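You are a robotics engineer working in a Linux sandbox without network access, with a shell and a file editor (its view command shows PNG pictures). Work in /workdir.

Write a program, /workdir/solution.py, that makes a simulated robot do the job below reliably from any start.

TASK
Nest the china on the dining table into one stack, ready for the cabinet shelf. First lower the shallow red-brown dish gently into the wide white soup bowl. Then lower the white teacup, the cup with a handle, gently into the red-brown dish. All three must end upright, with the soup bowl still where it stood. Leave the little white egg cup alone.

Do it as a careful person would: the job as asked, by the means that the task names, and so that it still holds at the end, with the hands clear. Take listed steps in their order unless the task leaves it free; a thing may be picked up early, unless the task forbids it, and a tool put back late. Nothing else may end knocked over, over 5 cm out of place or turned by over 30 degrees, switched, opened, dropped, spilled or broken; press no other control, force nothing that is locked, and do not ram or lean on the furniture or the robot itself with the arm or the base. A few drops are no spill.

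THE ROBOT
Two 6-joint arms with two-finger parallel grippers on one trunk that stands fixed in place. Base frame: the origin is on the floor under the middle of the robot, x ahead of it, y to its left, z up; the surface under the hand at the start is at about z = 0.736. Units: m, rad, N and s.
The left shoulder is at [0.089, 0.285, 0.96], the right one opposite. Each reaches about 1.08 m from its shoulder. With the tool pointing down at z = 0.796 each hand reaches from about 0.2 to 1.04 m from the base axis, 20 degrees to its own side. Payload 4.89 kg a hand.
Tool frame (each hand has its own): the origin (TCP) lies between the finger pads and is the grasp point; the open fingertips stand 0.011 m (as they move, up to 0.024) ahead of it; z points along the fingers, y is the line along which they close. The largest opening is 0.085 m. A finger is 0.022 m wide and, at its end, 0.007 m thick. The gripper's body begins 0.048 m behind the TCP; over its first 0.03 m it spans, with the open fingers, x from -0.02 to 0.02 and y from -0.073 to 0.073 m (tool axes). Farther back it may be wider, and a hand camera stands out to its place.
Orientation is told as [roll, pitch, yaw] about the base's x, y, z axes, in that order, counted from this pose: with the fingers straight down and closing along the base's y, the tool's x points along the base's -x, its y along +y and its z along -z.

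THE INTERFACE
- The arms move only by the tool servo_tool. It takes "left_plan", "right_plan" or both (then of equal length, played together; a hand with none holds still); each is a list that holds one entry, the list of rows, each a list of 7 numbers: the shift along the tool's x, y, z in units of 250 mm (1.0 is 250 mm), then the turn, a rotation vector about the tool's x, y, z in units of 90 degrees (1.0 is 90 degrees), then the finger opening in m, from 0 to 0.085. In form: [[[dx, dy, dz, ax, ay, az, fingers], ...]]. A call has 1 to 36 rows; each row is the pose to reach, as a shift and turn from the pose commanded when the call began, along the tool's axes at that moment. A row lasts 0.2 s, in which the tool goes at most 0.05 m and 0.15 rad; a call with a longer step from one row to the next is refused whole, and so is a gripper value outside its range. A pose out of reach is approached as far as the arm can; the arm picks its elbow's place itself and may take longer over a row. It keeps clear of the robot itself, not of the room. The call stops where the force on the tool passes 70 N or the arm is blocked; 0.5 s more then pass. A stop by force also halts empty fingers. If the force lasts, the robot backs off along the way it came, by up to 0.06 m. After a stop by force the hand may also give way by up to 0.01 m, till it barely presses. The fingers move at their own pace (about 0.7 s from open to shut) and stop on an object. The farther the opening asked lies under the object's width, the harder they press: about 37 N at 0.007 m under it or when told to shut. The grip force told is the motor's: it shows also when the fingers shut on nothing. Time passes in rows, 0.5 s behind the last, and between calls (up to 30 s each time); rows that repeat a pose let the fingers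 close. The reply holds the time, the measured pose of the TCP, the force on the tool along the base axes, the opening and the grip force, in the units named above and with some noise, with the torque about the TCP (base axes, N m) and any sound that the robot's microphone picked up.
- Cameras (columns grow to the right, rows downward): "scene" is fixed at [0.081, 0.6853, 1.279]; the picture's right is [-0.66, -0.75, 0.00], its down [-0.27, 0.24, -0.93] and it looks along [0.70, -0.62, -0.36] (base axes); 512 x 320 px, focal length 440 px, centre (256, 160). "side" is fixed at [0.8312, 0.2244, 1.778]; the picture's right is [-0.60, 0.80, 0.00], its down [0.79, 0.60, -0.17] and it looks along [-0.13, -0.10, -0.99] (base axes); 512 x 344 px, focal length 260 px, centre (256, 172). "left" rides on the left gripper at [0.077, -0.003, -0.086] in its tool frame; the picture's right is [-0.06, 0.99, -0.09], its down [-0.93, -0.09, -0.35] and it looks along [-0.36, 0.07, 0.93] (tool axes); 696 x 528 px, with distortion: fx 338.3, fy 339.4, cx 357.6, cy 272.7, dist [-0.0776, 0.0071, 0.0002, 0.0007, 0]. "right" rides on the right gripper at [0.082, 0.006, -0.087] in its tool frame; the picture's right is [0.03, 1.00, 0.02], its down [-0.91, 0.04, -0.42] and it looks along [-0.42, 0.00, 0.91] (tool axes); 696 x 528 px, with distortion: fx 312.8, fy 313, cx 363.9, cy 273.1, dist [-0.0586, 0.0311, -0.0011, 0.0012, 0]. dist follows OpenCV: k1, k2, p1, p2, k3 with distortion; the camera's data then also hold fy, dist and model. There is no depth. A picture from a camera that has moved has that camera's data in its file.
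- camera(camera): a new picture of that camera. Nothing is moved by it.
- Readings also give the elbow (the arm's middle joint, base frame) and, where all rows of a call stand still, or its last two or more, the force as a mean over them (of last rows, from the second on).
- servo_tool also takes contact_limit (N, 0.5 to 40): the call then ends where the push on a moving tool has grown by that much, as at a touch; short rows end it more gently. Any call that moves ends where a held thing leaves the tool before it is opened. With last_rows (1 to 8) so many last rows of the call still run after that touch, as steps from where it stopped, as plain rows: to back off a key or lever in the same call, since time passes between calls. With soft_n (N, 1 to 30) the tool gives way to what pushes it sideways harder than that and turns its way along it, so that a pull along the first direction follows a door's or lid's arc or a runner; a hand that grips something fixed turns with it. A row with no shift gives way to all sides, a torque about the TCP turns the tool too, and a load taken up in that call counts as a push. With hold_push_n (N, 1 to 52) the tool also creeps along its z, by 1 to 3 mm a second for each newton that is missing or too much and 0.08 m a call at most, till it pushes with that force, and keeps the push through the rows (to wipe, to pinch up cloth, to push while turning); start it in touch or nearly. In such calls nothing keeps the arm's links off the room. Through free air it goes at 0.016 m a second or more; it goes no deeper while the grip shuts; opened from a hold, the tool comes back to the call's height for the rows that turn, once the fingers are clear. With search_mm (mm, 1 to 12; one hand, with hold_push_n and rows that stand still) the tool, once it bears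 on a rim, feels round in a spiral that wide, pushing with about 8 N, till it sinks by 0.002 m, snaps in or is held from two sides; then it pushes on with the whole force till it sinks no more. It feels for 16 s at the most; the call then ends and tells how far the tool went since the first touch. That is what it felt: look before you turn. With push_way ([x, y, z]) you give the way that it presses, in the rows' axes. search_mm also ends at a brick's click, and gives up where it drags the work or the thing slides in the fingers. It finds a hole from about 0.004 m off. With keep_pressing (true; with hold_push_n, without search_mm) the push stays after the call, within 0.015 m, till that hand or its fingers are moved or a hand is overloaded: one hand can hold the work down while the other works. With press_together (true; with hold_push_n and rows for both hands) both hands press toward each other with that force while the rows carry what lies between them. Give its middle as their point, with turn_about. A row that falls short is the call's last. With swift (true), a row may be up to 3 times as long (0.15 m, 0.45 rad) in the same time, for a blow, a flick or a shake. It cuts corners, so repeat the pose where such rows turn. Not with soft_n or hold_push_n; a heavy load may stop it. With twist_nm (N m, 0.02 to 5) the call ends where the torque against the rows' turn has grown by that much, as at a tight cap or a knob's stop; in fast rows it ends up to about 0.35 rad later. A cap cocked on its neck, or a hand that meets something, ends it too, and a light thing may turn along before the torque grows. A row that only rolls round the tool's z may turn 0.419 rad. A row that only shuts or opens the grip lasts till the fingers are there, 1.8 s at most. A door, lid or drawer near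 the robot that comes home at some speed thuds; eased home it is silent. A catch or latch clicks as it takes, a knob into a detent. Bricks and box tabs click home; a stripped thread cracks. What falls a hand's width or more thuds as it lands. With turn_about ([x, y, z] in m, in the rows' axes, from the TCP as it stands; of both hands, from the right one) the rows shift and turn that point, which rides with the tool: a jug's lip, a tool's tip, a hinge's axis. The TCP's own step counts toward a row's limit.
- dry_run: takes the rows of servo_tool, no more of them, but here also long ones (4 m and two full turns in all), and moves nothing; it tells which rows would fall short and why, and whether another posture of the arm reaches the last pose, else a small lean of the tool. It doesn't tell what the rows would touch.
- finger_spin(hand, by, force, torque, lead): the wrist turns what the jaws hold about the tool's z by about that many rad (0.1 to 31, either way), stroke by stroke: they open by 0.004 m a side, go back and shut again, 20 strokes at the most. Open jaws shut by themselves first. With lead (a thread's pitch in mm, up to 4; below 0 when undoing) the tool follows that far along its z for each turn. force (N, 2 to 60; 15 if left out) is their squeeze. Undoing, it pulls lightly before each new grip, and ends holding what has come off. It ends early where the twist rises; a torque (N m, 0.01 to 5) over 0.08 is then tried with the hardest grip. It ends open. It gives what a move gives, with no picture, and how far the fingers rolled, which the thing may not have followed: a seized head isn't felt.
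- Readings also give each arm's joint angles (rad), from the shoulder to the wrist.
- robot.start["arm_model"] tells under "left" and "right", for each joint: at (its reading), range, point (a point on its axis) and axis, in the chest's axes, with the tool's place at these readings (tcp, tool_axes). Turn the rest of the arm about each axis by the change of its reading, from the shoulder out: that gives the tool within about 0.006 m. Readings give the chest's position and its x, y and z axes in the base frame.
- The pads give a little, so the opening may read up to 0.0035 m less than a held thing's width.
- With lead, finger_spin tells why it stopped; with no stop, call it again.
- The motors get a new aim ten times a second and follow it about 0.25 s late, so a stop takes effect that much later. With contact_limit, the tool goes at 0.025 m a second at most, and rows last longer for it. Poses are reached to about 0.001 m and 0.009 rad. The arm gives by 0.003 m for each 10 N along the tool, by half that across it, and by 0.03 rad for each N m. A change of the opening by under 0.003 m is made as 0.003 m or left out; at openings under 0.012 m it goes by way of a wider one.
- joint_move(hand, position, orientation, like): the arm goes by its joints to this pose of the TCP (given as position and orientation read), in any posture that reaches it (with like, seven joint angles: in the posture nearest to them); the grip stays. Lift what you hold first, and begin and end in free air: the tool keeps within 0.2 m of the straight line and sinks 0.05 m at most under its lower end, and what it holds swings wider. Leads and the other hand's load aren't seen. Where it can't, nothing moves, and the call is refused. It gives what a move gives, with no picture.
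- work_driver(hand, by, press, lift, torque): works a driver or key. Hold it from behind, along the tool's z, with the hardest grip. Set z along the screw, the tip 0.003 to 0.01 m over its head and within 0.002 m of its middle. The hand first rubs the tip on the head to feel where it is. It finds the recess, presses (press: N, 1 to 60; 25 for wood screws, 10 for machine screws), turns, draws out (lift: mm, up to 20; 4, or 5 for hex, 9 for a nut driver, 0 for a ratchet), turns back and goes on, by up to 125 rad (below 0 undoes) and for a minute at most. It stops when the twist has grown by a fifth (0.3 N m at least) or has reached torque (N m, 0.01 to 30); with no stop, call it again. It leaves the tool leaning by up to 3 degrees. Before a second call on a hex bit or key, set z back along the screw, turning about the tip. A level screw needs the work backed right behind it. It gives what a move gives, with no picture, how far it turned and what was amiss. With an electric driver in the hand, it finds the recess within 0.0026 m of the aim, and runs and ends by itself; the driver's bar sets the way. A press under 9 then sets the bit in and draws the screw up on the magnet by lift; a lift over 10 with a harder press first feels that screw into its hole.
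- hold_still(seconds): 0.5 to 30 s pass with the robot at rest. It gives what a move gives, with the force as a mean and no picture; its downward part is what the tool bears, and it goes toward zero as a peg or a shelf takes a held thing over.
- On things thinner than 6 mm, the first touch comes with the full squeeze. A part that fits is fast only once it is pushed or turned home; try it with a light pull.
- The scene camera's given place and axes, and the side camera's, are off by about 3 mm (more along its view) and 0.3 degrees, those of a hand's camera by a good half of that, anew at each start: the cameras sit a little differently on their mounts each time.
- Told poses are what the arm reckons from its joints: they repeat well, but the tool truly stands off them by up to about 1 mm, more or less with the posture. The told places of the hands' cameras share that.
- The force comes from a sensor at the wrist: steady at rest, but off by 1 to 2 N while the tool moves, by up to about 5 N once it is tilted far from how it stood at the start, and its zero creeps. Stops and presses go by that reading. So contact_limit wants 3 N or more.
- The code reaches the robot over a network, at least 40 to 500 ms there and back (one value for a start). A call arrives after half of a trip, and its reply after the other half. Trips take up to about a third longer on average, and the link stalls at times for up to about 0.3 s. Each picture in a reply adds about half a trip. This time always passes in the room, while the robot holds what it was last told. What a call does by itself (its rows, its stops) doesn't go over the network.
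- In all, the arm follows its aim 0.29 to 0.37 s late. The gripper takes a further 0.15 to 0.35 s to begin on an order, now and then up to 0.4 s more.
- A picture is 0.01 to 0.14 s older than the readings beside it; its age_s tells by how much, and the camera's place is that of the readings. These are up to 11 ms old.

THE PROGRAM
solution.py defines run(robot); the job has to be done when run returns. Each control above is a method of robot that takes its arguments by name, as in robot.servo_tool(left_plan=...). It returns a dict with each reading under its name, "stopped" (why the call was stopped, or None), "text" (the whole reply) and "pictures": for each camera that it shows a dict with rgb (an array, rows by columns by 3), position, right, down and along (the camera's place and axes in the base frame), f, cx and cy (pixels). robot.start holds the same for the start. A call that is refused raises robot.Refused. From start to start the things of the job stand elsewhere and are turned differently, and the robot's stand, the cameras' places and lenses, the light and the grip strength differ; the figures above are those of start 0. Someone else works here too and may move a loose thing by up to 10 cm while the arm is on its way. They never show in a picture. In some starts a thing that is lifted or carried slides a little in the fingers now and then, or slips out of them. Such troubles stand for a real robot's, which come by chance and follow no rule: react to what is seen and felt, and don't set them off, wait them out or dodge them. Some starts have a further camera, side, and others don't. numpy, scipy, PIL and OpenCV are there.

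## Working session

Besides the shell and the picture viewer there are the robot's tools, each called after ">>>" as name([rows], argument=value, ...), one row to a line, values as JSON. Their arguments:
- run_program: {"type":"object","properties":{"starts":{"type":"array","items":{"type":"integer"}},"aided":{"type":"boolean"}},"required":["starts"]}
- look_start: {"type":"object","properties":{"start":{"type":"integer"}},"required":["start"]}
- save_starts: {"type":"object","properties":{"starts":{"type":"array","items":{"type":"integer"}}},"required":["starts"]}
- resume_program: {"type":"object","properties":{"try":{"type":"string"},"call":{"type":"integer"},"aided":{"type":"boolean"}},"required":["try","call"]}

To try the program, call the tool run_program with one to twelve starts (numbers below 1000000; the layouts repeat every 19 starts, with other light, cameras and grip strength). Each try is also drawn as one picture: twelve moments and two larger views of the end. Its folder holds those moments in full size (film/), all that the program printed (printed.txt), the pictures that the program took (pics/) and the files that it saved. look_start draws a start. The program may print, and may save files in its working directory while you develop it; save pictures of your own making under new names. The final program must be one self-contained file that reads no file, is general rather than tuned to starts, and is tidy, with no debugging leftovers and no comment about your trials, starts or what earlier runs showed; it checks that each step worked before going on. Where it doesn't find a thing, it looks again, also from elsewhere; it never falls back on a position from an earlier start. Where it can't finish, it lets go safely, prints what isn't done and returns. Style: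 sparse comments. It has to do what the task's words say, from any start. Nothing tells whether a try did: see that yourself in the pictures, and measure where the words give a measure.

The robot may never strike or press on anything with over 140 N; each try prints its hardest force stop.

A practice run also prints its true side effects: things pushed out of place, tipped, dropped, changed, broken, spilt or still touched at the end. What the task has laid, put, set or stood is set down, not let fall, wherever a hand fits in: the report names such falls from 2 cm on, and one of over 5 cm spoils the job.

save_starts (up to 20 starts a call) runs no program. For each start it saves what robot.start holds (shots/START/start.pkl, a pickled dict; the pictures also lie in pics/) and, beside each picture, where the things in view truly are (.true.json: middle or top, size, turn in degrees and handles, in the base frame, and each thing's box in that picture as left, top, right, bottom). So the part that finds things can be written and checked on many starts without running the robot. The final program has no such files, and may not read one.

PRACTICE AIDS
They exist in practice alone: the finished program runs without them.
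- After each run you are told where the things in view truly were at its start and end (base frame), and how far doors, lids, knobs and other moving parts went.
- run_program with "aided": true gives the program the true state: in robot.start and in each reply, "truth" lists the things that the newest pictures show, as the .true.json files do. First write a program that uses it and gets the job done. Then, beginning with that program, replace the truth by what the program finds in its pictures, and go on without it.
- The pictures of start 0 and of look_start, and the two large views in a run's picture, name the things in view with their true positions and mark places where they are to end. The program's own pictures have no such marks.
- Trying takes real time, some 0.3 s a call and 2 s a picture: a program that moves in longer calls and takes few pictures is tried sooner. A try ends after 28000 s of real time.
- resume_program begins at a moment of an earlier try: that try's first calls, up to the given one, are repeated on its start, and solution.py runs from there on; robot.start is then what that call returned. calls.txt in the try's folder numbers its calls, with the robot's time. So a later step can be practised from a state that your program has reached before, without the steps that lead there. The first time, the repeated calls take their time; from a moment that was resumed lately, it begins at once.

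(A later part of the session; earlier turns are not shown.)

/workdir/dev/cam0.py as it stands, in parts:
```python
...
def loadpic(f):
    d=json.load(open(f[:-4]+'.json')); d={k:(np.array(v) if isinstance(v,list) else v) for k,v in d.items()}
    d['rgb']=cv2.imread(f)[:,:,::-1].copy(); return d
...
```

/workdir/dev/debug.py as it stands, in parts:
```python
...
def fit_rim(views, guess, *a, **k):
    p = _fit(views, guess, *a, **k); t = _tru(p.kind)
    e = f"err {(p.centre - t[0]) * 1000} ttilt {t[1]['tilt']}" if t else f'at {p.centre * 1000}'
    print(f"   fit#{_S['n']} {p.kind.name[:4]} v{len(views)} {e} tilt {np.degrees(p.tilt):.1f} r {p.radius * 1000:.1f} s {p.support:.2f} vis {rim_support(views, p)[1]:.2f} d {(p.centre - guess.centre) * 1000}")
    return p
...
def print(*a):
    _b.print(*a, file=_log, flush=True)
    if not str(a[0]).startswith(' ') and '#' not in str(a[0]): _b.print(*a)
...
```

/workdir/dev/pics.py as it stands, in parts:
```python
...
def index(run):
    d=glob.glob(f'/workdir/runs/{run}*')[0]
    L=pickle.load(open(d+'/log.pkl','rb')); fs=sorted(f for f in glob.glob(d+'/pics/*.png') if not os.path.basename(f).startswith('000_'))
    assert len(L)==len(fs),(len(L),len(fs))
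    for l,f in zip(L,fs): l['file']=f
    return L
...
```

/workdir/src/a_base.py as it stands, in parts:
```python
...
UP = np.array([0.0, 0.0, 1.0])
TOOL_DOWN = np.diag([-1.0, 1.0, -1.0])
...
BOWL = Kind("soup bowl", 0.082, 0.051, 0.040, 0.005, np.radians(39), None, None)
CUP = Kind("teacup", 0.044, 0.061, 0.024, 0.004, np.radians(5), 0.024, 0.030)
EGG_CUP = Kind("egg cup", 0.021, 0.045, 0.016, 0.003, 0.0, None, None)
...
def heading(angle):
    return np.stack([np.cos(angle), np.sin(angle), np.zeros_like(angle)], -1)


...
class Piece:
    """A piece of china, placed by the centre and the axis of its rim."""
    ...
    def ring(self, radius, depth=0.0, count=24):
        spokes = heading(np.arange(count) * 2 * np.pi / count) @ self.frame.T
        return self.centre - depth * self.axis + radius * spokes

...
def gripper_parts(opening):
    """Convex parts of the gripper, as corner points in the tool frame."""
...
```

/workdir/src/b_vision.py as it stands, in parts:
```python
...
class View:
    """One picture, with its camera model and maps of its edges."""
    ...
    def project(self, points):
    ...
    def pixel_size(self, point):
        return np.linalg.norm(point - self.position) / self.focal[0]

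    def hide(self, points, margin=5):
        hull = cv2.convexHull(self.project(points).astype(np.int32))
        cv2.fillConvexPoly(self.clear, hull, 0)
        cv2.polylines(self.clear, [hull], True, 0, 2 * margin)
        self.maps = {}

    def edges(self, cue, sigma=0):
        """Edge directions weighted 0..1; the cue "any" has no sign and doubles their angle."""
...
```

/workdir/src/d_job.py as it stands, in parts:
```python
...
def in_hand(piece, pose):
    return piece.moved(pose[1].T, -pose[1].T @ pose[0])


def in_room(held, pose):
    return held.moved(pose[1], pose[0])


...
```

```bash
cd /workdir && cat dev/debug.py dev/pics.py dev/lg.sh dev/sheet.py dev/cam0.py dev/t_start.py; ls runs
```

```text
# ---------------- development logging ----------------
import pickle as _pk, json as _js
_S = {'truth': {}, 'pics': [], 'last': None, 'n': 0}
np.set_printoptions(precision=1, suppress=True)
def _tru(kind):
    t = _S['truth'].get({'dish': 'tapas dish', 'soup bowl': 'soup bowl', 'teacup': 'teacup', 'egg cup': 'egg cup'}[kind.name])
    if not t: return None
    c = np.array(t['centre'], float); c[2] += t['size'][2] / 2 - 0.001
    if kind is CUP: c -= 0.012 * heading(np.radians(t['yaw']))
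    return c, t
class _Rob:
    def __init__(s, r): s.r = r; s.start = r.start; s.Refused = r.Refused; s.note(r.start)
    def note(s, x):
        for t in x.get('truth', []):
            if 'centre' in t:
                o = _S['truth'].get(t['name'])
                _S['truth'][t['name']] = t
        if 'time_s' in x: _S['last'] = x
    def __getattr__(s, k):
        def f(**kw):
            x = getattr(s.r, k)(**kw); _S['n'] += 1; s.note(x)
            if x.get('stopped'): print('   stop', _S['n'], x['stopped'][:110])
            for l in x['text'].split('\n'):
                if any(w in l for w in ('sound', 'heard', 'short')): print('   text', _S['n'], l[:200])
            if k == 'camera':
                L = _S['last']; c = kw['camera']
                _S['pics'].append(dict(n=_S['n'], cam=c, truth=dict(_S['truth']), pos=L.get(c + '_position'), ori=L.get(c + '_orientation'), op=L.get(c + '_opening'), phase=list(_S.get('stack', []))))
            return x
        return f
_fit = fit_rim
def fit_rim(views, guess, *a, **k):
    p = _fit(views, guess, *a, **k); t = _tru(p.kind)
    e = f"err {(p.centre - t[0]) * 1000} ttilt {t[1]['tilt']}" if t else f'at {p.centre * 1000}'
    print(f"   fit#{_S['n']} {p.kind.name[:4]} v{len(views)} {e} tilt {np.degrees(p.tilt):.1f} r {p.radius * 1000:.1f} s {p.support:.2f} vis {rim_support(views, p)[1]:.2f} d {(p.centre - guess.centre) * 1000}")
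    return p
_fh = find_handle
def find_handle(views, cup):
    h = _fh(views, cup); t = _tru(CUP)
    print(f"   handle {np.degrees(bearing(h)):.0f} true {t[1]['yaw'] if t else None}")
    return h
def _state():
    return ' '.join(f"{k[:4]} {t['centre']} t{t['tilt']}" for k, t in _S['truth'].items() if k in ('tapas dish', 'soup bowl', 'teacup'))
def _wrap(name):
    f = getattr(Job, name)
    def g(self, *a, **k):
        _S.setdefault('stack', []).append(name)
        a_ = self.active
        print(f"{name} #{_S['n']} t={_S['last']['time_s']} {a_.side[0] + ' op ' + str(a_.opening) if a_ else ''} | {_state()}")
        try:
            r = f(self, *a, **k)
        finally:
            _S['stack'].pop()
        if name == 'plan_grasp': print('   grasp', r.arm.side, np.degrees([r.azimuth, r.lean]), r.flip)
        return r
    setattr(Job, name, g)
for _n in ('survey', 'inspect', 'plan_grasp', 'place', 'let_go', 'press_level', 'inspect_stack', 'recover', 'check_hold'):
    if hasattr(Job, _n): _wrap(_n)
_sg = Arm.set_grip
def _set_grip(self, o):
    _sg(self, o); print(f"   grip#{_S['n']} {o:.4f} -> {self.opening} f {self.reading[self.side + '_grip_force']} | {_state()}")
Arm.set_grip = _set_grip
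_run = run
import builtins as _b
_log = open('dbg.txt', 'w')
def print(*a):
    _b.print(*a, file=_log, flush=True)
    if not str(a[0]).startswith(' ') and '#' not in str(a[0]): _b.print(*a)
def run(robot):
    try:
        _run(_Rob(robot))
    finally:
        _pk.dump(_S['pics'], open('log.pkl', 'wb'))
        print('END', _S['last']['time_s'], _state())
import pickle,glob,sys,os
def index(run):
    d=glob.glob(f'/workdir/runs/{run}*')[0]
    L=pickle.load(open(d+'/log.pkl','rb')); fs=sorted(f for f in glob.glob(d+'/pics/*.png') if not os.path.basename(f).startswith('000_'))
    assert len(L)==len(fs),(len(L),len(fs))
    for l,f in zip(L,fs): l['file']=f
    return L
if __name__=='__main__':
    L={l['n']:l['file'] for l in index(sys.argv[1])}
    print(' '.join(L[int(n)] for n in sys.argv[2:]))
#!/bin/bash
# lg.sh run pattern before after
sed 's/| tapa/|/; s/, /,/g; s/  */ /g; s/ttilt/tt/' /workdir/runs/$1/dbg.txt | grep -m ${5:-1} -B $3 -A $4 -- "$2" | cut -c1-150
import cv2,numpy as np,sys,os
out=sys.argv[1]; cols=int(sys.argv[2]); w=int(sys.argv[3]); fs=sys.argv[4:]
ims=[]
for f in fs:
    im=cv2.imread(f); h=int(w*0.76); k=min(w/im.shape[1],h/im.shape[0]); im=cv2.resize(im,None,fx=k,fy=k,interpolation=cv2.INTER_AREA)
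    c=np.zeros((h,w,3),np.uint8); c[:im.shape[0],:im.shape[1]]=im[:h,:w]
    cv2.putText(c,os.path.basename(f)[:-4],(5,18),0,0.55,(0,0,255),2); ims.append(c)
while len(ims)%cols: ims.append(np.zeros_like(ims[0]))
cv2.imwrite(out,np.vstack([np.hstack(ims[i:i+cols]) for i in range(0,len(ims),cols)]))
import numpy as np,cv2,json
def loadpic(f):
    d=json.load(open(f[:-4]+'.json')); d={k:(np.array(v) if isinstance(v,list) else v) for k,v in d.items()}
    d['rgb']=cv2.imread(f)[:,:,::-1].copy(); return d
def proj(c,P):
    X=(P-c['position'])@np.c_[c['right'],c['down'],c['along']]
    x=X[...,0]/X[...,2];y=X[...,1]/X[...,2];k1,k2,p1,p2,k3=c.get('dist',np.zeros(5));r=x*x+y*y;g=1+r*(k1+r*(k2+r*k3))
    return np.stack([c['f']*(x*g+2*p1*x*y+p2*(r+2*x*x))+c['cx'],c.get('fy',c['f'])*(y*g+p1*(r+2*y*y)+2*p2*x*y)+c['cy']],-1)
import sys,time; sys.path.insert(0,'/workdir/dev')
exec(open('/workdir/src/a_base.py').read()+open('/workdir/src/b_vision.py').read())
from truth import load
def mkviews(s,names):
    vs=[]
    for n in names:
        v=View(s['pictures'][n])
        if n in SIDES:
            p=np.array(s[n+'_position']);R=Rotation.from_euler('xyz',s[n+'_orientation']).as_matrix()@TOOL_DOWN
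            for part in gripper_parts(s[n+'_opening']): v.hide(part@R.T+p)
        vs.append(v)
    return vs
def tru(th,k):
    tz=th['teacup']['foot_top_z'][0]
    if k is DISH: return np.r_[th['tapas dish']['centre'][:2],tz+k.height]
    if k is BOWL: t=th['soup bowl'];return np.r_[t.get('centre',t.get('top'))[:2],tz+k.height]
    if k is CUP: t=th['teacup'];return np.r_[t['centre'][:2],tz+k.height]-.012*heading(np.radians(t['yaw']))
if __name__=='__main__':
  np.set_printoptions(precision=1,suppress=True)
  for i in range(20):
    s,th=load(i); vs=mkviews(s,['left','right','scene']); t0=time.time()
    line=f'{i}'
    c=search(vs,DISH,TABLE_ABOUT+DISH.height+np.arange(-2,3)*.006,count=2)
    d=fit_rim(vs,c[0],.004,.005,0,.002); tz=d.centre[2]-d.height
    line+=f' D {(d.centre-tru(th,DISH))*1000} r{d.radius*1000:.1f} s{d.support:.2f} ({c[0].support:.2f}/{c[1].support:.2f})'
    for k in(BOWL,CUP):
        c=search(vs,k,[tz+k.height],count=6); c=[x for x in c if apart(x.centre,d.centre)>.08]
        f=fit_rim(vs,c[0],.004,.003,0,.0015)
        line+=f' | {(f.centre-tru(th,k))*1000} r{f.radius*1000:.1f} s{f.support:.2f} ({c[0].support:.2f}/{c[1].support:.2f})'
    print(line,f'{time.time()-t0:.1f}s')
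002_start0
003_start0
004_start0
005_start0
006_start0
007_start1
007_start10
007_start2
007_start3
007_start4
007_start5
007_start6
007_start7
007_start8
007_start9
```

```bash
cd /workdir && grep -n "teac" runs/007_start2/dbg.txt | grep "fit#" | cut -c1-150 | head -30
```

```text
5:   fit#12 teac v6 err [ 1.5 -3.   0.2] ttilt 0 tilt 0.0 r 43.2 s 0.41 vis 5.00 d [ 2.  -1.1 -0.5]
38:   fit#69 teac v3 err [-0.6 -1.3  0.7] ttilt 0 tilt 0.0 r 44.1 s 0.60 vis 3.00 d [-2.1  1.7  0.5]
42:   fit#73 teac v1 err [ 0.6 -1.1  0.7] ttilt 0 tilt 0.0 r 44.1 s 0.51 vis 0.79 d [1.2 0.3 0. ]
43:   fit#75 teac v1 err [-0.2 -1.7  0.7] ttilt 0 tilt 0.0 r 44.1 s 0.45 vis 0.79 d [-0.8 -0.6  0. ]
44:   fit#78 teac v1 err [-2.6  1.2  0.7] ttilt 0 tilt 0.0 r 44.1 s 0.26 vis 0.68 d [-2.4  2.8  0. ]
52:   fit#94 teac v6 err [-1.2 -4.5 -0.2] ttilt 0 tilt 0.0 r 40.8 s 0.45 vis 3.34 d [-0.7 -2.6 -0.4]
58:   fit#107 teac v3 err [-0.4 -1.6  0.3] ttilt 0 tilt 0.0 r 44.0 s 0.60 vis 3.00 d [0.8 2.9 0.6]
62:   fit#111 teac v1 err [ 1.1 -1.3  0.3] ttilt 0 tilt 0.0 r 44.0 s 0.54 vis 0.79 d [1.5 0.2 0. ]
63:   fit#113 teac v1 err [ 0.1 -1.   0.3] ttilt 0 tilt 0.0 r 44.0 s 0.50 vis 0.78 d [-1.   0.4  0. ]
64:   fit#116 teac v1 err [1.4 0.8 0.3] ttilt 0 tilt 0.0 r 44.0 s 0.27 vis 0.68 d [1.3 1.8 0. ]
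72:   fit#130 teac v6 err [-0.4 -1.7  0. ] ttilt 0 tilt 0.0 r 43.3 s 0.47 vis 4.00 d [ 0.1  0.2 -0.1]
78:   fit#143 teac v3 err [-0.5 -1.2  0.2] ttilt 0 tilt 0.0 r 44.0 s 0.59 vis 3.00 d [-0.1  0.5  0.2]
82:   fit#147 teac v1 err [ 1.2 -0.7  0.2] ttilt 0 tilt 0.0 r 44.0 s 0.51 vis 0.79 d [1.6 0.5 0. ]
83:   fit#149 teac v1 err [ 0.2 -1.2  0.2] ttilt 0 tilt 0.0 r 44.0 s 0.43 vis 0.78 d [-0.9 -0.5  0. ]
84:   fit#152 teac v1 err [-2.9  1.   0.2] ttilt 0 tilt 0.0 r 44.0 s 0.27 vis 0.68 d [-3.1  2.2  0. ]
92:   fit#168 teac v6 err [-2.2 -2.   0.2] ttilt 0 tilt 0.0 r 43.3 s 0.43 vis 3.81 d [ 0.3 -0.2 -0. ]
98:   fit#181 teac v3 err [-0.5 -1.4  0.4] ttilt 0 tilt 0.0 r 44.0 s 0.60 vis 3.00 d [1.7 0.6 0.2]
102:   fit#185 teac v1 err [ 0.7 -0.8  0.4] ttilt 0 tilt 0.0 r 44.0 s 0.55 vis 0.78 d [1.2 0.6 0. ]
103:   fit#187 teac v1 err [-0.2 -1.1  0.4] ttilt 0 tilt 0.0 r 44.0 s 0.48 vis 0.79 d [-1.  -0.3  0. ]
104:   fit#190 teac v1 err [1.6 0.8 0.4] ttilt 0 tilt 0.0 r 44.0 s 0.28 vis 0.68 d [1.9 1.9 0. ]
```

```bash
cd /workdir && for r in runs/007_start*; do grep -h "fit#" $r/dbg.txt; done | awk '{for(i=1;i<=NF;i++){if($i=="s")s=$(i+1); if($i=="vis")v=$(i+1)}; print $2,$3,s,v}' | sort -k1,1 -k3,3n | awk '{a[$1" "$2]=a[$1" "$2]" "$3"/"$4} END{for(k in a) print k":"a[k]}' | sort | cut -c1-700
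```

```text
dish v1: 0.06/0.85 0.07/0.81 0.17/0.06 0.55/0.77 0.63/0.78 0.64/1.00 0.67/0.78 0.69/0.78 0.70/0.78 0.70/0.83 0.72/0.29 0.73/0.78 0.73/0.92 0.75/0.78 0.77/0.81 0.79/0.58 0.81/0.29 0.81/0.48 0.82/0.85 0.83/0.84 0.85/0.47 0.86/0.46 0.86/0.47 0.86/0.53 0.87/0.77 0.88/0.65 0.88/0.84 0.89/0.44 0.89/0.49 0.89/0.60 0.90/0.74 0.90/0.75 0.90/0.76 0.90/0.84 0.90/0.89 0.91/0.64 0.91/0.81 0.91/0.90 0.92/0.74 0.92/0.79 0.92/0.83 0.93/0.59 0.93/0.61 0.93/0.68 0.93/0.79 0.93/1.00 0.94/0.64 0.94/0.64 0.94/0.69 0.95/0.61 0.95/0.61 0.95/0.64 0.95/0.64 0.95/0.66 0.95/0.82 0.95/0.87 0.95/0.88 0.95/0.90 0.95/0.92 0.96/0.57 0.96/0.61 0.96/0.65 0.96/0.67 0.96/0.77 0.96/0.86 0.96/0.86 0.96/0.88 0.96/0.90 0.96/1.00 0
dish v3: 0.74/3.00 0.76/3.00 0.79/3.00 0.80/3.00 0.81/3.00 0.84/3.00 0.85/3.00 0.87/3.00 0.87/3.00 0.89/3.00 0.89/3.00 0.89/3.00 0.89/3.00 0.89/3.00 0.90/3.00 0.91/3.00 0.91/3.00 0.91/3.00 0.91/3.00 0.92/3.00 0.92/3.00 0.92/3.00 0.93/3.00 0.94/3.00 0.94/3.00 0.95/3.00 0.96/3.00 0.96/3.00 0.96/3.00 0.96/3.00 0.96/3.00 0.97/3.00 0.97/3.00 0.97/3.00 0.97/3.00 0.97/3.00 0.97/3.00 0.98/3.00 0.98/3.00 0.99/3.00 0.99/3.00 0.99/3.00
dish v6: 0.52/5.00 0.59/6.00 0.59/6.00 0.60/5.00 0.69/4.99 0.69/4.99 0.72/4.92 0.75/4.00 0.77/4.00 0.77/4.00 0.77/5.70 0.78/4.00 0.80/4.00 0.80/4.00 0.81/4.94 0.82/4.60 0.82/4.60 0.82/5.39 0.82/5.39 0.82/6.00 0.82/6.00 0.83/4.00 0.83/4.00 0.83/5.81 0.84/6.00 0.84/6.00 0.85/4.00 0.86/4.00 0.87/4.00 0.87/4.00 0.88/4.00 0.88/4.00 0.89/4.22 0.89/4.22 0.92/4.00 0.92/4.00
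egg v6: 0.41/4.75 0.42/6.00 0.43/4.00 0.43/6.00 0.44/3.00 0.44/3.00 0.44/5.97 0.44/6.00 0.44/6.00 0.46/5.00 0.46/5.78 0.47/6.00 0.48/5.64 0.48/6.00 0.48/6.00 0.50/6.00 0.53/5.49
soup v1: 0.57/0.43 0.64/0.36 0.64/0.43 0.67/0.40 0.68/0.36 0.68/0.38 0.68/0.46 0.69/0.36 0.69/0.44 0.70/0.39 0.71/0.37 0.71/0.44 0.72/0.38 0.72/0.40 0.73/0.39 0.73/0.41 0.73/0.43 0.78/0.35 0.78/0.43 0.84/0.36
soup v3: 0.48/3.00 0.52/3.00 0.54/3.00 0.54/3.00 0.56/3.00 0.58/3.00 0.59/3.00 0.59/3.00 0.59/3.00 0.59/3.00 0.60/2.84 0.60/3.00 0.61/2.74 0.63/2.71 0.63/2.92 0.63/3.00 0.63/3.00 0.63/3.00 0.63/3.00 0.64/2.74 0.64/2.91 0.64/2.92 0.65/2.72 0.65/2.77 0.65/2.99 0.65/3.00 0.65/3.00 0.65/3.00 0.65/3.00 0.65/3.00 0.66/2.62 0.66/2.71 0.66/2.81 0.66/3.00 0.66/3.00 0.67/3.00 0.67/3.00 0.67/3.00 0.67/3.00 0.68/3.00 0.69/3.00 0.69/3.00
soup v6: 0.48/5.61 0.49/5.84 0.50/4.92 0.51/4.37 0.51/4.99 0.51/5.96 0.53/5.40 0.54/6.00 0.55/4.39 0.55/4.68 0.55/5.74 0.55/5.78 0.57/4.49 0.57/5.04 0.57/5.46 0.57/6.00 0.59/4.68 0.59/5.81
teac v1: 0.26/0.68 0.27/0.68 0.27/0.68 0.28/0.68 0.35/0.65 0.35/0.65 0.36/0.56 0.36/0.70 0.37/0.56 0.38/0.54 0.43/0.78 0.44/0.65 0.45/0.79 0.46/0.71 0.46/0.81 0.48/0.52 0.48/0.78 0.48/0.79 0.48/0.88 0.49/0.71 0.49/0.72 0.49/0.86 0.50/0.71 0.50/0.78 0.50/0.78 0.50/0.81 0.51/0.65 0.51/0.71 0.51/0.79 0.51/0.79 0.51/0.80 0.52/0.49 0.52/0.56 0.52/0.79 0.54/0.79 0.55/0.50 0.55/0.56 0.55/0.58 0.55/0.69 0.55/0.78 0.56/0.56 0.56/0.56 0.57/0.56 0.57/0.85 0.57/0.96 0.58/0.50 0.58/0.50 0.58/0.52 0.58/0.60 0.58/0.79 0.58/0.86 0.59/0.56 0.59/0.69 0.59/0.78 0.60/0.53 0.61/0.87 0.62/0.62 0.62/0.86 0.65/0.78 0.67/0.51 0.69/0.57 0.70/0.78 0.72/0.53 0.72/0.53 0.77/0.75
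teac v3: 0.10/3.00 0.11/3.00 0.11/3.00 0.56/3.00 0.57/3.00 0.57/3.00 0.59/3.00 0.59/3.00 0.60/3.00 0.60/3.00 0.60/3.00 0.60/3.00 0.61/3.00 0.62/3.00 0.69/3.00 0.70/3.00 0.71/3.00 0.73/3.00 0.73/3.00 0.75/3.00 0.75/3.00 0.75/3.00 0.77/3.00 0.80/3.00
teac v6: 0.08/4.00 0.09/5.45 0.10/2.44 0.36/4.89 0.41/5.00 0.42/5.22 0.43/3.81 0.44/6.00 0.45/3.34 0.46/4.42 0.46/4.65 0.46/5.00 0.46/5.47 0.47/4.00 0.47/6.00 0.48/5.48 0.51/5.21 0.54/5.00
```

```bash
cd /workdir && cat > dev/off.py <<'EOF'
import sys,time,glob,os; sys.path.insert(0,'/workdir/dev')
exec(''.join(open(f).read() for f in sorted(glob.glob('/workdir/src/*.py'))))
from cam0 import loadpic
from pics import index
np.set_printoptions(precision=1,suppress=True)
NAME={'dish':'tapas dish','soup bowl':'soup bowl','teacup':'teacup','egg cup':'egg cup'}
def tpiece(rec,kind):
    t=rec['truth'].get(NAME[kind.name])
    if not t: return None
    c=np.array(t['centre'],float); c[2]+=t['size'][2]/2-0.001
    h=None
    if kind is CUP: h=heading(np.radians(t['yaw'])); c-=0.012*h
    return Piece(kind,c,UP,kind.radius,handle=h)
def rpose(rec):
    return np.array(rec['pos']),Rotation.from_euler('xyz',rec['ori']).as_matrix()@TOOL_DOWN
def mkview(rec):
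    v=View(loadpic(rec['file']))
    if rec['pos'] is not None:
        p,R=rpose(rec)
        for part in gripper_parts(rec['op']): v.hide(part@R.T+p)
    return v
def draw(v,pieces,scale=1):
    im=v.rgb[...,::-1].astype(np.uint8).copy()
    im=cv2.resize(im,None,fx=scale,fy=scale,interpolation=cv2.INTER_CUBIC)
    for p in pieces:
        for rr in ([p.radius,p.radius-p.kind.wall]):
            for x,y in v.project(p.ring(rr,0,36)): cv2.circle(im,(int(round((x+.5)*scale)),int(round((y+.5)*scale))),1,(0,0,255),-1)
    return im
EOF
cat > /tmp/t1.py <<'EOF'
exec(open('/workdir/dev/off.py').read())
L={l['n']:l for l in index('007_start2')}
r=L[78]; v=mkview(r); p=tpiece(r,CUP); p.centre+=[-.0002,-.0015,.0007]
e=v.edges('bright'); vis=np.dstack([128+127*e[...,0],128+127*e[...,1],np.full(e.shape[:2],128)]).astype(np.uint8)
cv2.imwrite('/tmp/a.png',np.hstack([draw(v,[p]),vis]))
print(v.pixel_size(p.centre))
EOF
python3 /tmp/t1.py
```

```text
0.00036478525498478704
```

View /tmp/a.png

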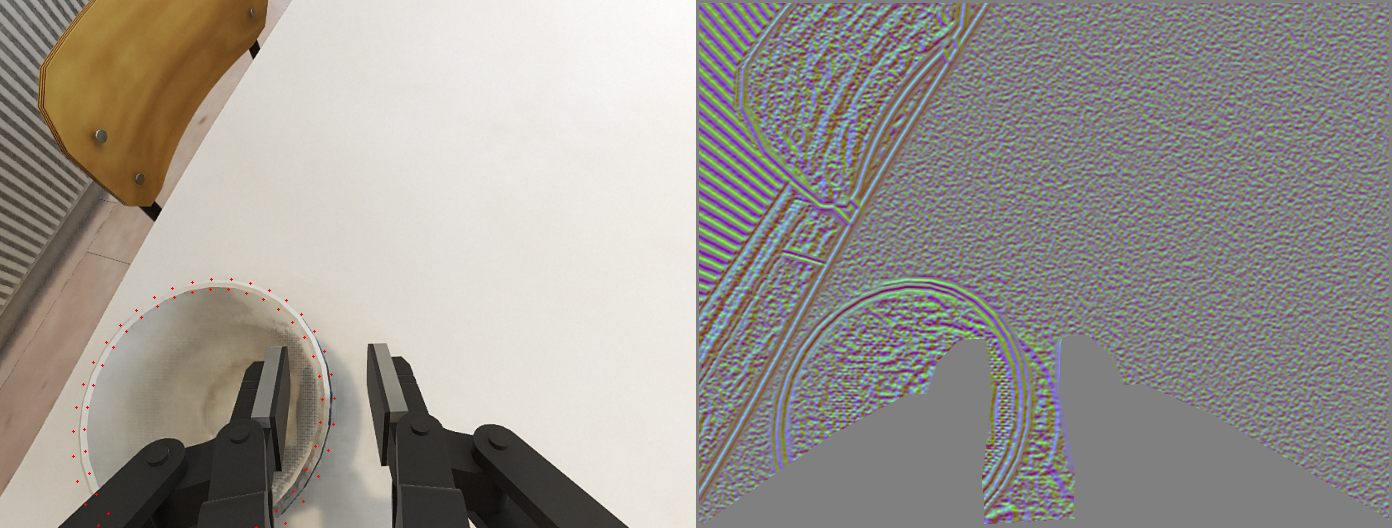

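```bash
cd /workdir && cat > /tmp/t2.py <<'EOF'
exec(open('/workdir/dev/off.py').read())
import multiprocessing as mp
recs=[]
for run in ['006_start0']+[f'007_start{i}' for i in (2,3,4,5,6,7,8,9,10)]+['007_start1/']:
    try: L=index(run.rstrip('/') if not run.endswith('/') else '007_start1/../007_start1')
    except Exception as e: print(run,e); continue
    n=0
    for l in L:
        if l['pos'] is not None and l['phase']==[] and l['op'] and abs(l['op']-0.03)<0.003:
            n+=1
            if n<=3 or run!='007_start2': recs.append(l)
print(len(recs))
def half(pic,k):
    p=dict(pic); p['rgb']=cv2.resize(pic['rgb'],None,fx=1/k,fy=1/k,interpolation=cv2.INTER_AREA)
    for a in('f','fy'): p[a]=pic[a]/k
    for a in('cx','cy'): p[a]=(pic[a]+.5)/k-.5
    return p
def one(args):
    rec,k,wall,size=args
    global rim_edges
    rim_edges=lambda kind:[("any",0.0,0.5),("bright",-wall,0.5)]
    v=View(half(loadpic(rec['file']),k)); p,R=rpose(rec)
    for part in gripper_parts(rec['op']): v.hide(part@R.T+p,margin=int(5/k+.5))
    t=tpiece(rec,CUP); t.radius=0.044-(0.004-wall)/2
    f=fit_rim([v],t,0.004,0,0,size)
    fs=[]
    for a in range(4):
        g=replace(t,centre=t.centre+0.04*heading(a*1.57+.3))
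        fs.append(fit_rim([v],g,0.004,0,0,size).support)
    return f.support,np.linalg.norm(f.centre-t.centre)*1000,f.radius*1000,max(fs),v.pixel_size(t.centre)*1000*1/k
if __name__=='__main__':
  with mp.Pool(os.cpu_count()) as P:
    for k,wall,size in [(1,.004,0),(1,.004,.001),(1,.003,.001),(1,.0025,.001),(2,.004,.001),(2,.003,.001),(2,.0025,.001),(1.5,.003,.001)]:
        o=np.array(P.map(one,[(r,k,wall,size) for r in recs]))
        print(k,wall,size,'sup min %.2f p10 %.2f med %.2f | err med %.1f max %.1f | r %.1f±%.1f| false med %.2f max %.2f'%(o[:,0].min(),np.percentile(o[:,0],10),np.median(o[:,0]),np.median(o[:,1]),o[:,1].max(),o[:,2].mean(),o[:,2].std(),np.median(o[:,3]),o[:,3].max()))
EOF
nproc; time python3 /tmp/t2.py
```

```text
2
33
1 0.004 0 sup min 0.27 p10 0.34 med 0.45 | err med 2.2 max 5.6 | r 44.0±0.0| false med 0.09 max 0.19
1 0.004 0.001 sup min 0.36 p10 0.49 med 0.55 | err med 1.8 max 4.6 | r 44.6±0.7| false med 0.10 max 0.23
1 0.003 0.001 sup min 0.46 p10 0.51 med 0.59 | err med 1.9 max 4.7 | r 43.9±0.7| false med 0.10 max 0.21
1 0.0025 0.001 sup min 0.45 p10 0.50 med 0.57 | err med 1.9 max 4.6 | r 43.5±0.5| false med 0.10 max 0.21
2 0.004 0.001 sup min 0.49 p10 0.54 med 0.63 | err med 2.0 max 5.4 | r 44.5±0.8| false med 0.12 max 0.26
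2 0.003 0.001 sup min 0.48 p10 0.52 med 0.61 | err med 2.0 max 5.2 | r 43.8±0.7| false med 0.11 max 0.26
2 0.0025 0.001 sup min 0.49 p10 0.50 med 0.57 | err med 2.0 max 5.6 | r 43.2±0.7| false med 0.11 max 0.27
1.5 0.003 0.001 sup min 0.46 p10 0.51 med 0.64 | err med 2.2 max 4.8 | r 43.9±0.6| false med 0.11 max 0.27
real	0m33.827s
user	1m0.843s
sys	0m1.297s
```

```bash
cd /workdir && for r in runs/007_start*; do echo $r; grep -A1 "^check_hold" $r/dbg.txt | grep -v "^--" | paste - - | sed 's/| tapa.*fit/ fit/; s/check_hold//; s/  */ /g; s/err.*ttilt/tt/' | cut -c1-130; done
```

```text
runs/007_start1
 #35 t=68.7 r op 0.0036 fit#35 dish v1 tt 6 tilt 5.4 r 72.1 s 0.93 vis 0.59 d [8.3 1.1 1.7]
 #37 t=73.8 r op 0.0036 fit#37 dish v1 tt 2 tilt 2.0 r 72.1 s 0.93 vis 0.61 d [-0.3 -0.9 -2.3]
 #39 t=76.4 r op 0.0036 fit#39 dish v1 tt 0 tilt 0.6 r 72.1 s 0.98 vis 0.60 d [-0.1 1.1 -0.6]
 #81 t=167.7 l op 0.0052 fit#81 teac v1 tt 1 tilt 1.2 r 44.1 s 0.67 vis 0.51 d [-0.5 -0.5 -1.4]
 #83 t=171.2 l op 0.0052 fit#83 teac v1 tt 2 tilt 1.8 r 44.1 s 0.72 vis 0.53 d [ 1.8 0.3 -2. ]
 #85 t=173.3 l op 0.0052 fit#85 teac v1 tt 4 tilt 2.0 r 44.1 s 0.72 vis 0.53 d [ 0.7 -0.5 -1.7]
runs/007_start10
 #35 t=70.4 r op 0.0077 fit#35 dish v1 tt 2 tilt 1.6 r 70.8 s 0.97 vis 0.69 d [ 1.6 1.2 -1. ]
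 #37 t=76.2 r op 0.0072 fit#37 dish v1 tt 2 tilt 1.0 r 70.8 s 0.90 vis 0.75 d [ 4. -2. -3.1]
 #39 t=78.5 r op 0.0072 fit#39 dish v1 tt 1 tilt 0.5 r 70.8 s 0.92 vis 0.74 d [ 1.5 -0.3 -0.9]
 #103 t=198.1 l op 0.0079 fit#103 teac v1 tt 0 tilt 4.7 r 44.7 s 0.62 vis 0.62 d [ 3.3 1.8 -1.4]
 #105 t=201.5 l op 0.0067 fit#105 teac v1 tt 9 tilt 7.5 r 44.7 s 0.69 vis 0.57 d [-0.7 -0.7 -1.9]
runs/007_start2
 #35 t=67.3 r op 0.0035 fit#35 dish v1 tt 3 tilt 3.5 r 70.6 s 0.94 vis 0.64 d [-0.3 -1.6 0.5]
 #37 t=72.5 r op 0.0035 fit#37 dish v1 tt 1 tilt 0.6 r 70.6 s 1.00 vis 0.64 d [ 0.6 0.4 -0.1]
 #39 t=75.0 r op 0.0035 fit#39 dish v1 tt 1 tilt 0.4 r 70.6 s 0.99 vis 0.64 d [-0.5 0.5 -0.3]
runs/007_start3
 #64 t=118.9 r op 0.0035 fit#64 dish v1 tt 4 tilt 4.4 r 70.2 s 0.96 vis 0.67 d [-3.5 -8.1 2.9]
 #66 t=124.3 r op 0.0035 fit#66 dish v1 tt 0 tilt 0.6 r 70.2 s 1.00 vis 0.68 d [ 0.6 -0.2 -1. ]
 #68 t=126.6 r op 0.0035 fit#68 dish v1 tt 1 tilt 0.3 r 70.2 s 1.01 vis 0.68 d [ 0.5 -0.4 -0.3]
 #109 t=206.3 l op 0.0059 fit#109 teac v1 tt 1 tilt 1.3 r 44.2 s 0.58 vis 0.52 d [-1. -3. -0.5]
 #111 t=211.2 l op 0.0059 fit#111 teac v1 tt 2 tilt 0.7 r 44.2 s 0.52 vis 0.49 d [ 0.3 -0.5 -0.3]
 #113 t=213.4 l op 0.0059 fit#113 teac v1 tt 2 tilt 0.4 r 44.2 s 0.48 vis 0.52 d [-0.1 0.4 -0.5]
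runs/007_start4
 #35 t=68.6 r op 0.0076 fit#35 dish v1 tt 2 tilt 1.6 r 72.1 s 0.97 vis 0.65 d [-2.1 3.1 2.3]
 #37 t=74.0 r op 0.0076 fit#37 dish v1 tt 0 tilt 0.2 r 72.1 s 0.97 vis 0.67 d [0.5 0.3 0.5]
 #39 t=76.5 r op 0.0076 fit#39 dish v1 tt 0 tilt 0.1 r 72.1 s 0.98 vis 0.65 d [-0.5 0.2 -0.3]
 #80 t=159.8 l op 0.0059 fit#80 teac v1 tt 0 tilt 0.7 r 44.8 s 0.58 vis 0.60 d [-2.6 1.2 -0. ]
 #82 t=163.4 l op 0.0059 fit#82 teac v1 tt 1 tilt 0.1 r 44.8 s 0.55 vis 0.58 d [ 0.4 -0.1 -0.5]
 #84 t=165.8 l op 0.0059 fit#84 teac v1 tt 1 tilt 1.3 r 44.8 s 0.60 vis 0.53 d [ 0.7 -0.7 -1.6]
runs/007_start5
 #35 t=69.5 r op 0.0077 fit#35 dish v1 tt 1 tilt 0.9 r 71.4 s 0.95 vis 0.66 d [-0.1 -0.7 -3.7]
 #37 t=73.4 r op 0.007 fit#37 dish v1 tt 3 tilt 3.1 r 71.4 s 0.97 vis 0.67 d [ 1.4 0.5 -1. ]
 #39 t=75.6 r op 0.007 fit#39 dish v1 tt 0 tilt 0.1 r 71.4 s 0.98 vis 0.65 d [ 0.3 -0.3 -0.7]
 #82 t=166.3 r op 0.0093 fit#82 teac v1 tt 1 tilt 4.6 r 44.8 s 0.57 vis 0.56 d [ 4.1 -0.6 -1.4]
 #84 t=169.6 r op 0.0093 fit#84 teac v1 tt 3 tilt 1.5 r 44.8 s 0.56 vis 0.56 d [ 0.7 0.2 -1.9]
 #86 t=171.7 r op 0.0093 fit#86 teac v1 tt 4 tilt 2.4 r 44.8 s 0.59 vis 0.56 d [-0.3 -0. -0.8]
runs/007_start6
 #63 t=145.5 l op 0.0037 fit#63 dish v1 tt 4 tilt 4.7 r 72.4 s 0.95 vis 0.61 d [-7.4 -4.2 1.9]
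 #65 t=149.6 l op 0.0037 fit#65 dish v1 tt 1 tilt 0.2 r 72.4 s 0.95 vis 0.61 d [-0.1 -0.3 -0.3]
 #67 t=153.0 l op 0.0037 fit#67 dish v1 tt 1 tilt 0.3 r 72.4 s 0.96 vis 0.61 d [-0.3 1.7 1. ]
 #108 t=247.3 r op 0.0044 fit#108 teac v1 tt 1 tilt 0.8 r 44.1 s 0.58 vis 0.50 d [-3.5 -3.6 -1.9]
 #110 t=251.6 r op 0.0044 fit#110 teac v1 tt 1 tilt 0.6 r 44.1 s 0.55 vis 0.50 d [ 0.4 -0.1 -0.5]
 #112 t=254.7 r op 0.0044 fit#112 teac v1 tt 1 tilt 1.9 r 44.1 s 0.58 vis 0.50 d [ 0.7 0.2 -0.7]
runs/007_start7
 #35 t=64.8 r op 0.0036 fit#35 dish v1 tt 3 tilt 3.5 r 71.4 s 0.95 vis 0.64 d [-3.5 -4.9 3.1]
 #37 t=70.2 r op 0.0043 fit#37 dish v1 tt 7 tilt 7.8 r 71.4 s 0.97 vis 0.67 d [ -1. 4.1 -16.5]
 #39 t=72.5 r op 0.0043 fit#39 dish v1 tt 0 tilt 0.1 r 71.4 s 0.97 vis 0.67 d [-0.5 1.9 -2.4]
 #80 t=154.9 l op 0.0032 fit#80 teac v1 tt 0 tilt 3.6 r 44.1 s 0.56 vis 0.56 d [ 2. -4.2 -3. ]
 #82 t=158.7 l op 0.0029 fit#82 teac v1 tt 6 tilt 1.3 r 44.1 s 0.52 vis 0.56 d [-0.3 -1.1 -2.7]
 #84 t=161.0 l op 0.0029 fit#84 teac v1 tt 6 tilt 0.8 r 44.1 s 0.55 vis 0.56 d [-0.1 -0.1 -0.2]
runs/007_start8
 #35 t=77.2 r op 0.0073 fit#35 dish v1 tt 3 tilt 4.1 r 71.8 s 0.94 vis 0.69 d [-3.2 -3.5 3. ]
 #37 t=83.4 r op 0.0073 fit#37 dish v1 tt 1 tilt 0.1 r 71.8 s 0.98 vis 0.69 d [-0.3 0. 0.1]
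 #39 t=86.5 r op 0.0073 fit#39 dish v1 tt 1 tilt 0.6 r 71.8 s 0.97 vis 0.69 d [-0.2 0.1 0.1]
 #80 t=178.4 l op 0.0079 fit#80 teac v1 tt 0 tilt 3.0 r 44.7 s 0.35 vis 0.65 d [-1.6 2.7 -5.5]
 #82 t=182.6 l op 0.0079 fit#82 teac v1 tt 2 tilt 3.0 r 44.7 s 0.35 vis 0.65 d [ 0. -0.9 -1.8]
 #84 t=185.6 l op 0.0079 fit#84 teac v1 tt 5 tilt 5.8 r 44.7 s 0.51 vis 0.65 d [0.5 0.7 4.6]
runs/007_start9
 #34 t=63.2 l op 0.0036 fit#34 dish v1 tt 3 tilt 3.7 r 71.7 s 0.95 vis 0.64 d [-3.5 -0.8 2.3]
 #36 t=67.1 l op 0.0036 fit#36 dish v1 tt 0 tilt 0.1 r 71.7 s 0.96 vis 0.65 d [-1. -1.2 0.9]
 #38 t=69.7 l op 0.0036 fit#38 dish v1 tt 0 tilt 0.1 r 71.7 s 0.97 vis 0.64 d [ 0.4 0.5 -0.5]
 #88 t=160.5 l op 0.0055 fit#88 teac v1 tt 2 tilt 4.7 r 44.8 s 0.37 vis 0.56 d [-3.9 -1.7 -3.1]
 #90 t=165.2 l op 0.0055 fit#90 teac v1 tt 3 tilt 2.7 r 44.8 s 0.38 vis 0.54 d [-0.1 -1.2 0.4]
 #92 t=167.7 l op 0.0055 fit#92 teac v1 tt 2 tilt 1.5 r 44.8 s 0.36 vis 0.56 d [-0.1 0.5 -0.6]
```

```bash
cd /workdir && grep -h -A3 "^press_level" runs/007_start*/dbg.txt | grep "^inspect_stack" | cut -c1-50 | head -20; grep -h "grip#" runs/007_start*/dbg.txt | grep " 0.0000 ->" | cut -c1-50 | awk '{printf "%s/%s ", $4,$6}'; echo; grep -h "stop" runs/007_start*/dbg.txt | cut -c1-140 | sed 's/stop [0-9]*//; s/[0-9.]\+/N/g' | sort | uniq -c; grep -h "text" runs/007_start*/dbg.txt | cut -c1-160| head
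```

```text
inspect_stack #57 t=121.4 l op 0.0 | tapa [0.822, 
inspect_stack #59 t=126.7 l op 0.0 | tapa [0.842, 
inspect_stack #70 t=145.3 l op 0.0 | tapa [0.839, 
inspect_stack #81 t=164.2 l op 0.0 | tapa [0.842, 
inspect_stack #130 t=260.2 l op 0.0 | tapa [0.84, 
inspect_stack #57 t=120.2 l op 0.0 | tapa [0.809, 
inspect_stack #87 t=172.0 l op 0.0 | tapa [0.765, 
inspect_stack #58 t=124.1 l op 0.0 | tapa [0.795, 
inspect_stack #57 t=120.0 l op 0.0 | tapa [0.843, 
inspect_stack #84 t=195.7 l op 0.0 | tapa [0.845, 
inspect_stack #57 t=114.8 l op 0.0 | tapa [0.793, 
inspect_stack #58 t=138.1 l op 0.0 | tapa [0.777, 
inspect_stack #55 t=106.3 l op 0.0 | tapa [0.756, 
inspect_stack #66 t=125.6 l op 0.0 | tapa [0.755, 
0.004/34.7 0.0056/36.9 0.0077/39.1 0.0079/38.8 0.0035/33.5 0.0041/35.9 0.0059/38.5 0.0076/28.0 0.0059/27.1 0.0077/41.1 0.0093/40.5 0.0041/31.4 0.0044/32.1 0.0036/25.0 0.0032/24.7 0.0069/25.8 0.0079/26.2 0.0036/20.3 0.0055/23.2 
      8     stopped in row N (left hand): the force on the tool changed by as much as was asked; the commanded pose now l
     10     stopped in row N (right hand): the force on the tool changed by as much as was asked; the commanded pose now 
```

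```bash
cd /workdir && sed -i 's/CUP = Kind("teacup", 0.044, 0.061, 0.024, 0.004,/CUP = Kind("teacup", 0.044, 0.061, 0.024, 0.003,/' src/a_base.py && cat > /tmp/t3.py <<'EOF'
exec(open('/workdir/dev/off.py').read())
import multiprocessing as mp
seqs=[]
for run in ['006_start0']+[f'007_start{i}' for i in (3,4,5,6,7,8,9,10)]+['007_start1/../007_start1']:
    L=index(run)
    for i,l in enumerate(L):
        if l['pos'] is not None and l['phase']==[] and l['op'] and abs(l['op']-0.03)<0.003 and i+1<len(L) and L[i+1]['op'] and L[i+1]['op']<0.012 and L[i+1]['phase']==[]:
            s=[l]; j=i+1
            while j<len(L) and L[j]['op'] is not None and L[j]['op']<0.012: s.append(L[j]); j+=1
            seqs.append((run,s))
def one(a):
    (run,s),(sl,ti,sz)=a
    p=fit_rim([mkview(s[0])],tpiece(s[0],CUP),.004,0,0,.001); p.radius=0.044
    held=in_hand(p,rpose(s[0])); out=[]
    for l in s[1:]:
        P=rpose(l); f=fit_rim([mkview(l)],in_room(held,P),sl,sl,ti,sz,pivot=P[0]); f.radius=0.044; held=in_hand(f,P)
        t=l['truth']['teacup']; out.append((np.degrees(f.tilt),t['tilt'],f.support,1000*(f.centre[2]-.0305-t['centre'][2])))
    return out
if __name__=='__main__':
  with mp.Pool(2) as P:
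    for par in [(.003,.08,0),(.003,.08,.0005),(.002,.12,.0005),(.001,.12,.001)]:
        o=P.map(one,[(s,par) for s in seqs]); a=np.array([x for y in o for x in y])
        print(par,'rms tilt err %.1f minsup %.2f'%(np.sqrt(np.mean((a[:,0]-a[:,1])**2)),a[:,2].min()), 'z', a[:,3].mean().round(1),a[:,3].std().round(1))
        print('  ',' | '.join(' '.join('%.0f/%d'%(x[0],x[1]) for x in y) for y in o))
EOF
python3 /tmp/t3.py
```

```text
(0.003, 0.08, 0) rms tilt err 10.4 minsup 0.07 z 13.1 45.4
   0/1 1/1 1/0 | 1/1 4/2 4/2 | 1/0 1/1 1/1 | 3/1 2/3 1/4 | 4/1 3/1 2/1 37/1 45/1 13/1 | 2/0 7/6 7/6 | 2/0 3/2 6/5 | 4/2 4/3 3/2 | 5/0 8/9 | 3/1 4/2 5/4
(0.003, 0.08, 0.0005) rms tilt err 9.7 minsup 0.06 z 13.7 46.6
   0/1 1/1 1/0 | 1/1 4/2 3/2 | 1/0 1/1 1/1 | 3/1 2/3 1/4 | 4/1 3/1 4/1 32/1 43/1 14/1 | 2/0 7/6 8/6 | 1/0 3/2 6/5 | 1/2 4/3 3/2 | 5/0 8/9 | 3/1 4/2 5/4
(0.002, 0.12, 0.0005) rms tilt err 8.4 minsup 0.04 z 13.4 45.3
   0/1 1/1 1/0 | 1/1 6/2 4/2 | 1/0 1/1 1/1 | 3/1 2/3 1/4 | 5/1 3/1 4/1 31/1 36/1 3/1 | 2/0 7/6 8/6 | 4/0 3/2 6/5 | 1/2 4/3 3/2 | 5/0 8/9 | 3/1 4/2 5/4
(0.001, 0.12, 0.001) rms tilt err 10.1 minsup 0.07 z 12.9 44.5
   1/1 2/1 2/0 | 2/1 6/2 5/2 | 1/0 1/1 1/1 | 1/1 2/3 1/4 | 9/1 7/1 5/1 37/1 42/1 10/1 | 2/0 7/6 8/6 | 5/0 2/2 6/5 | 2/2 4/3 3/2 | 2/0 8/9 | 3/1 4/2 5/4
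```

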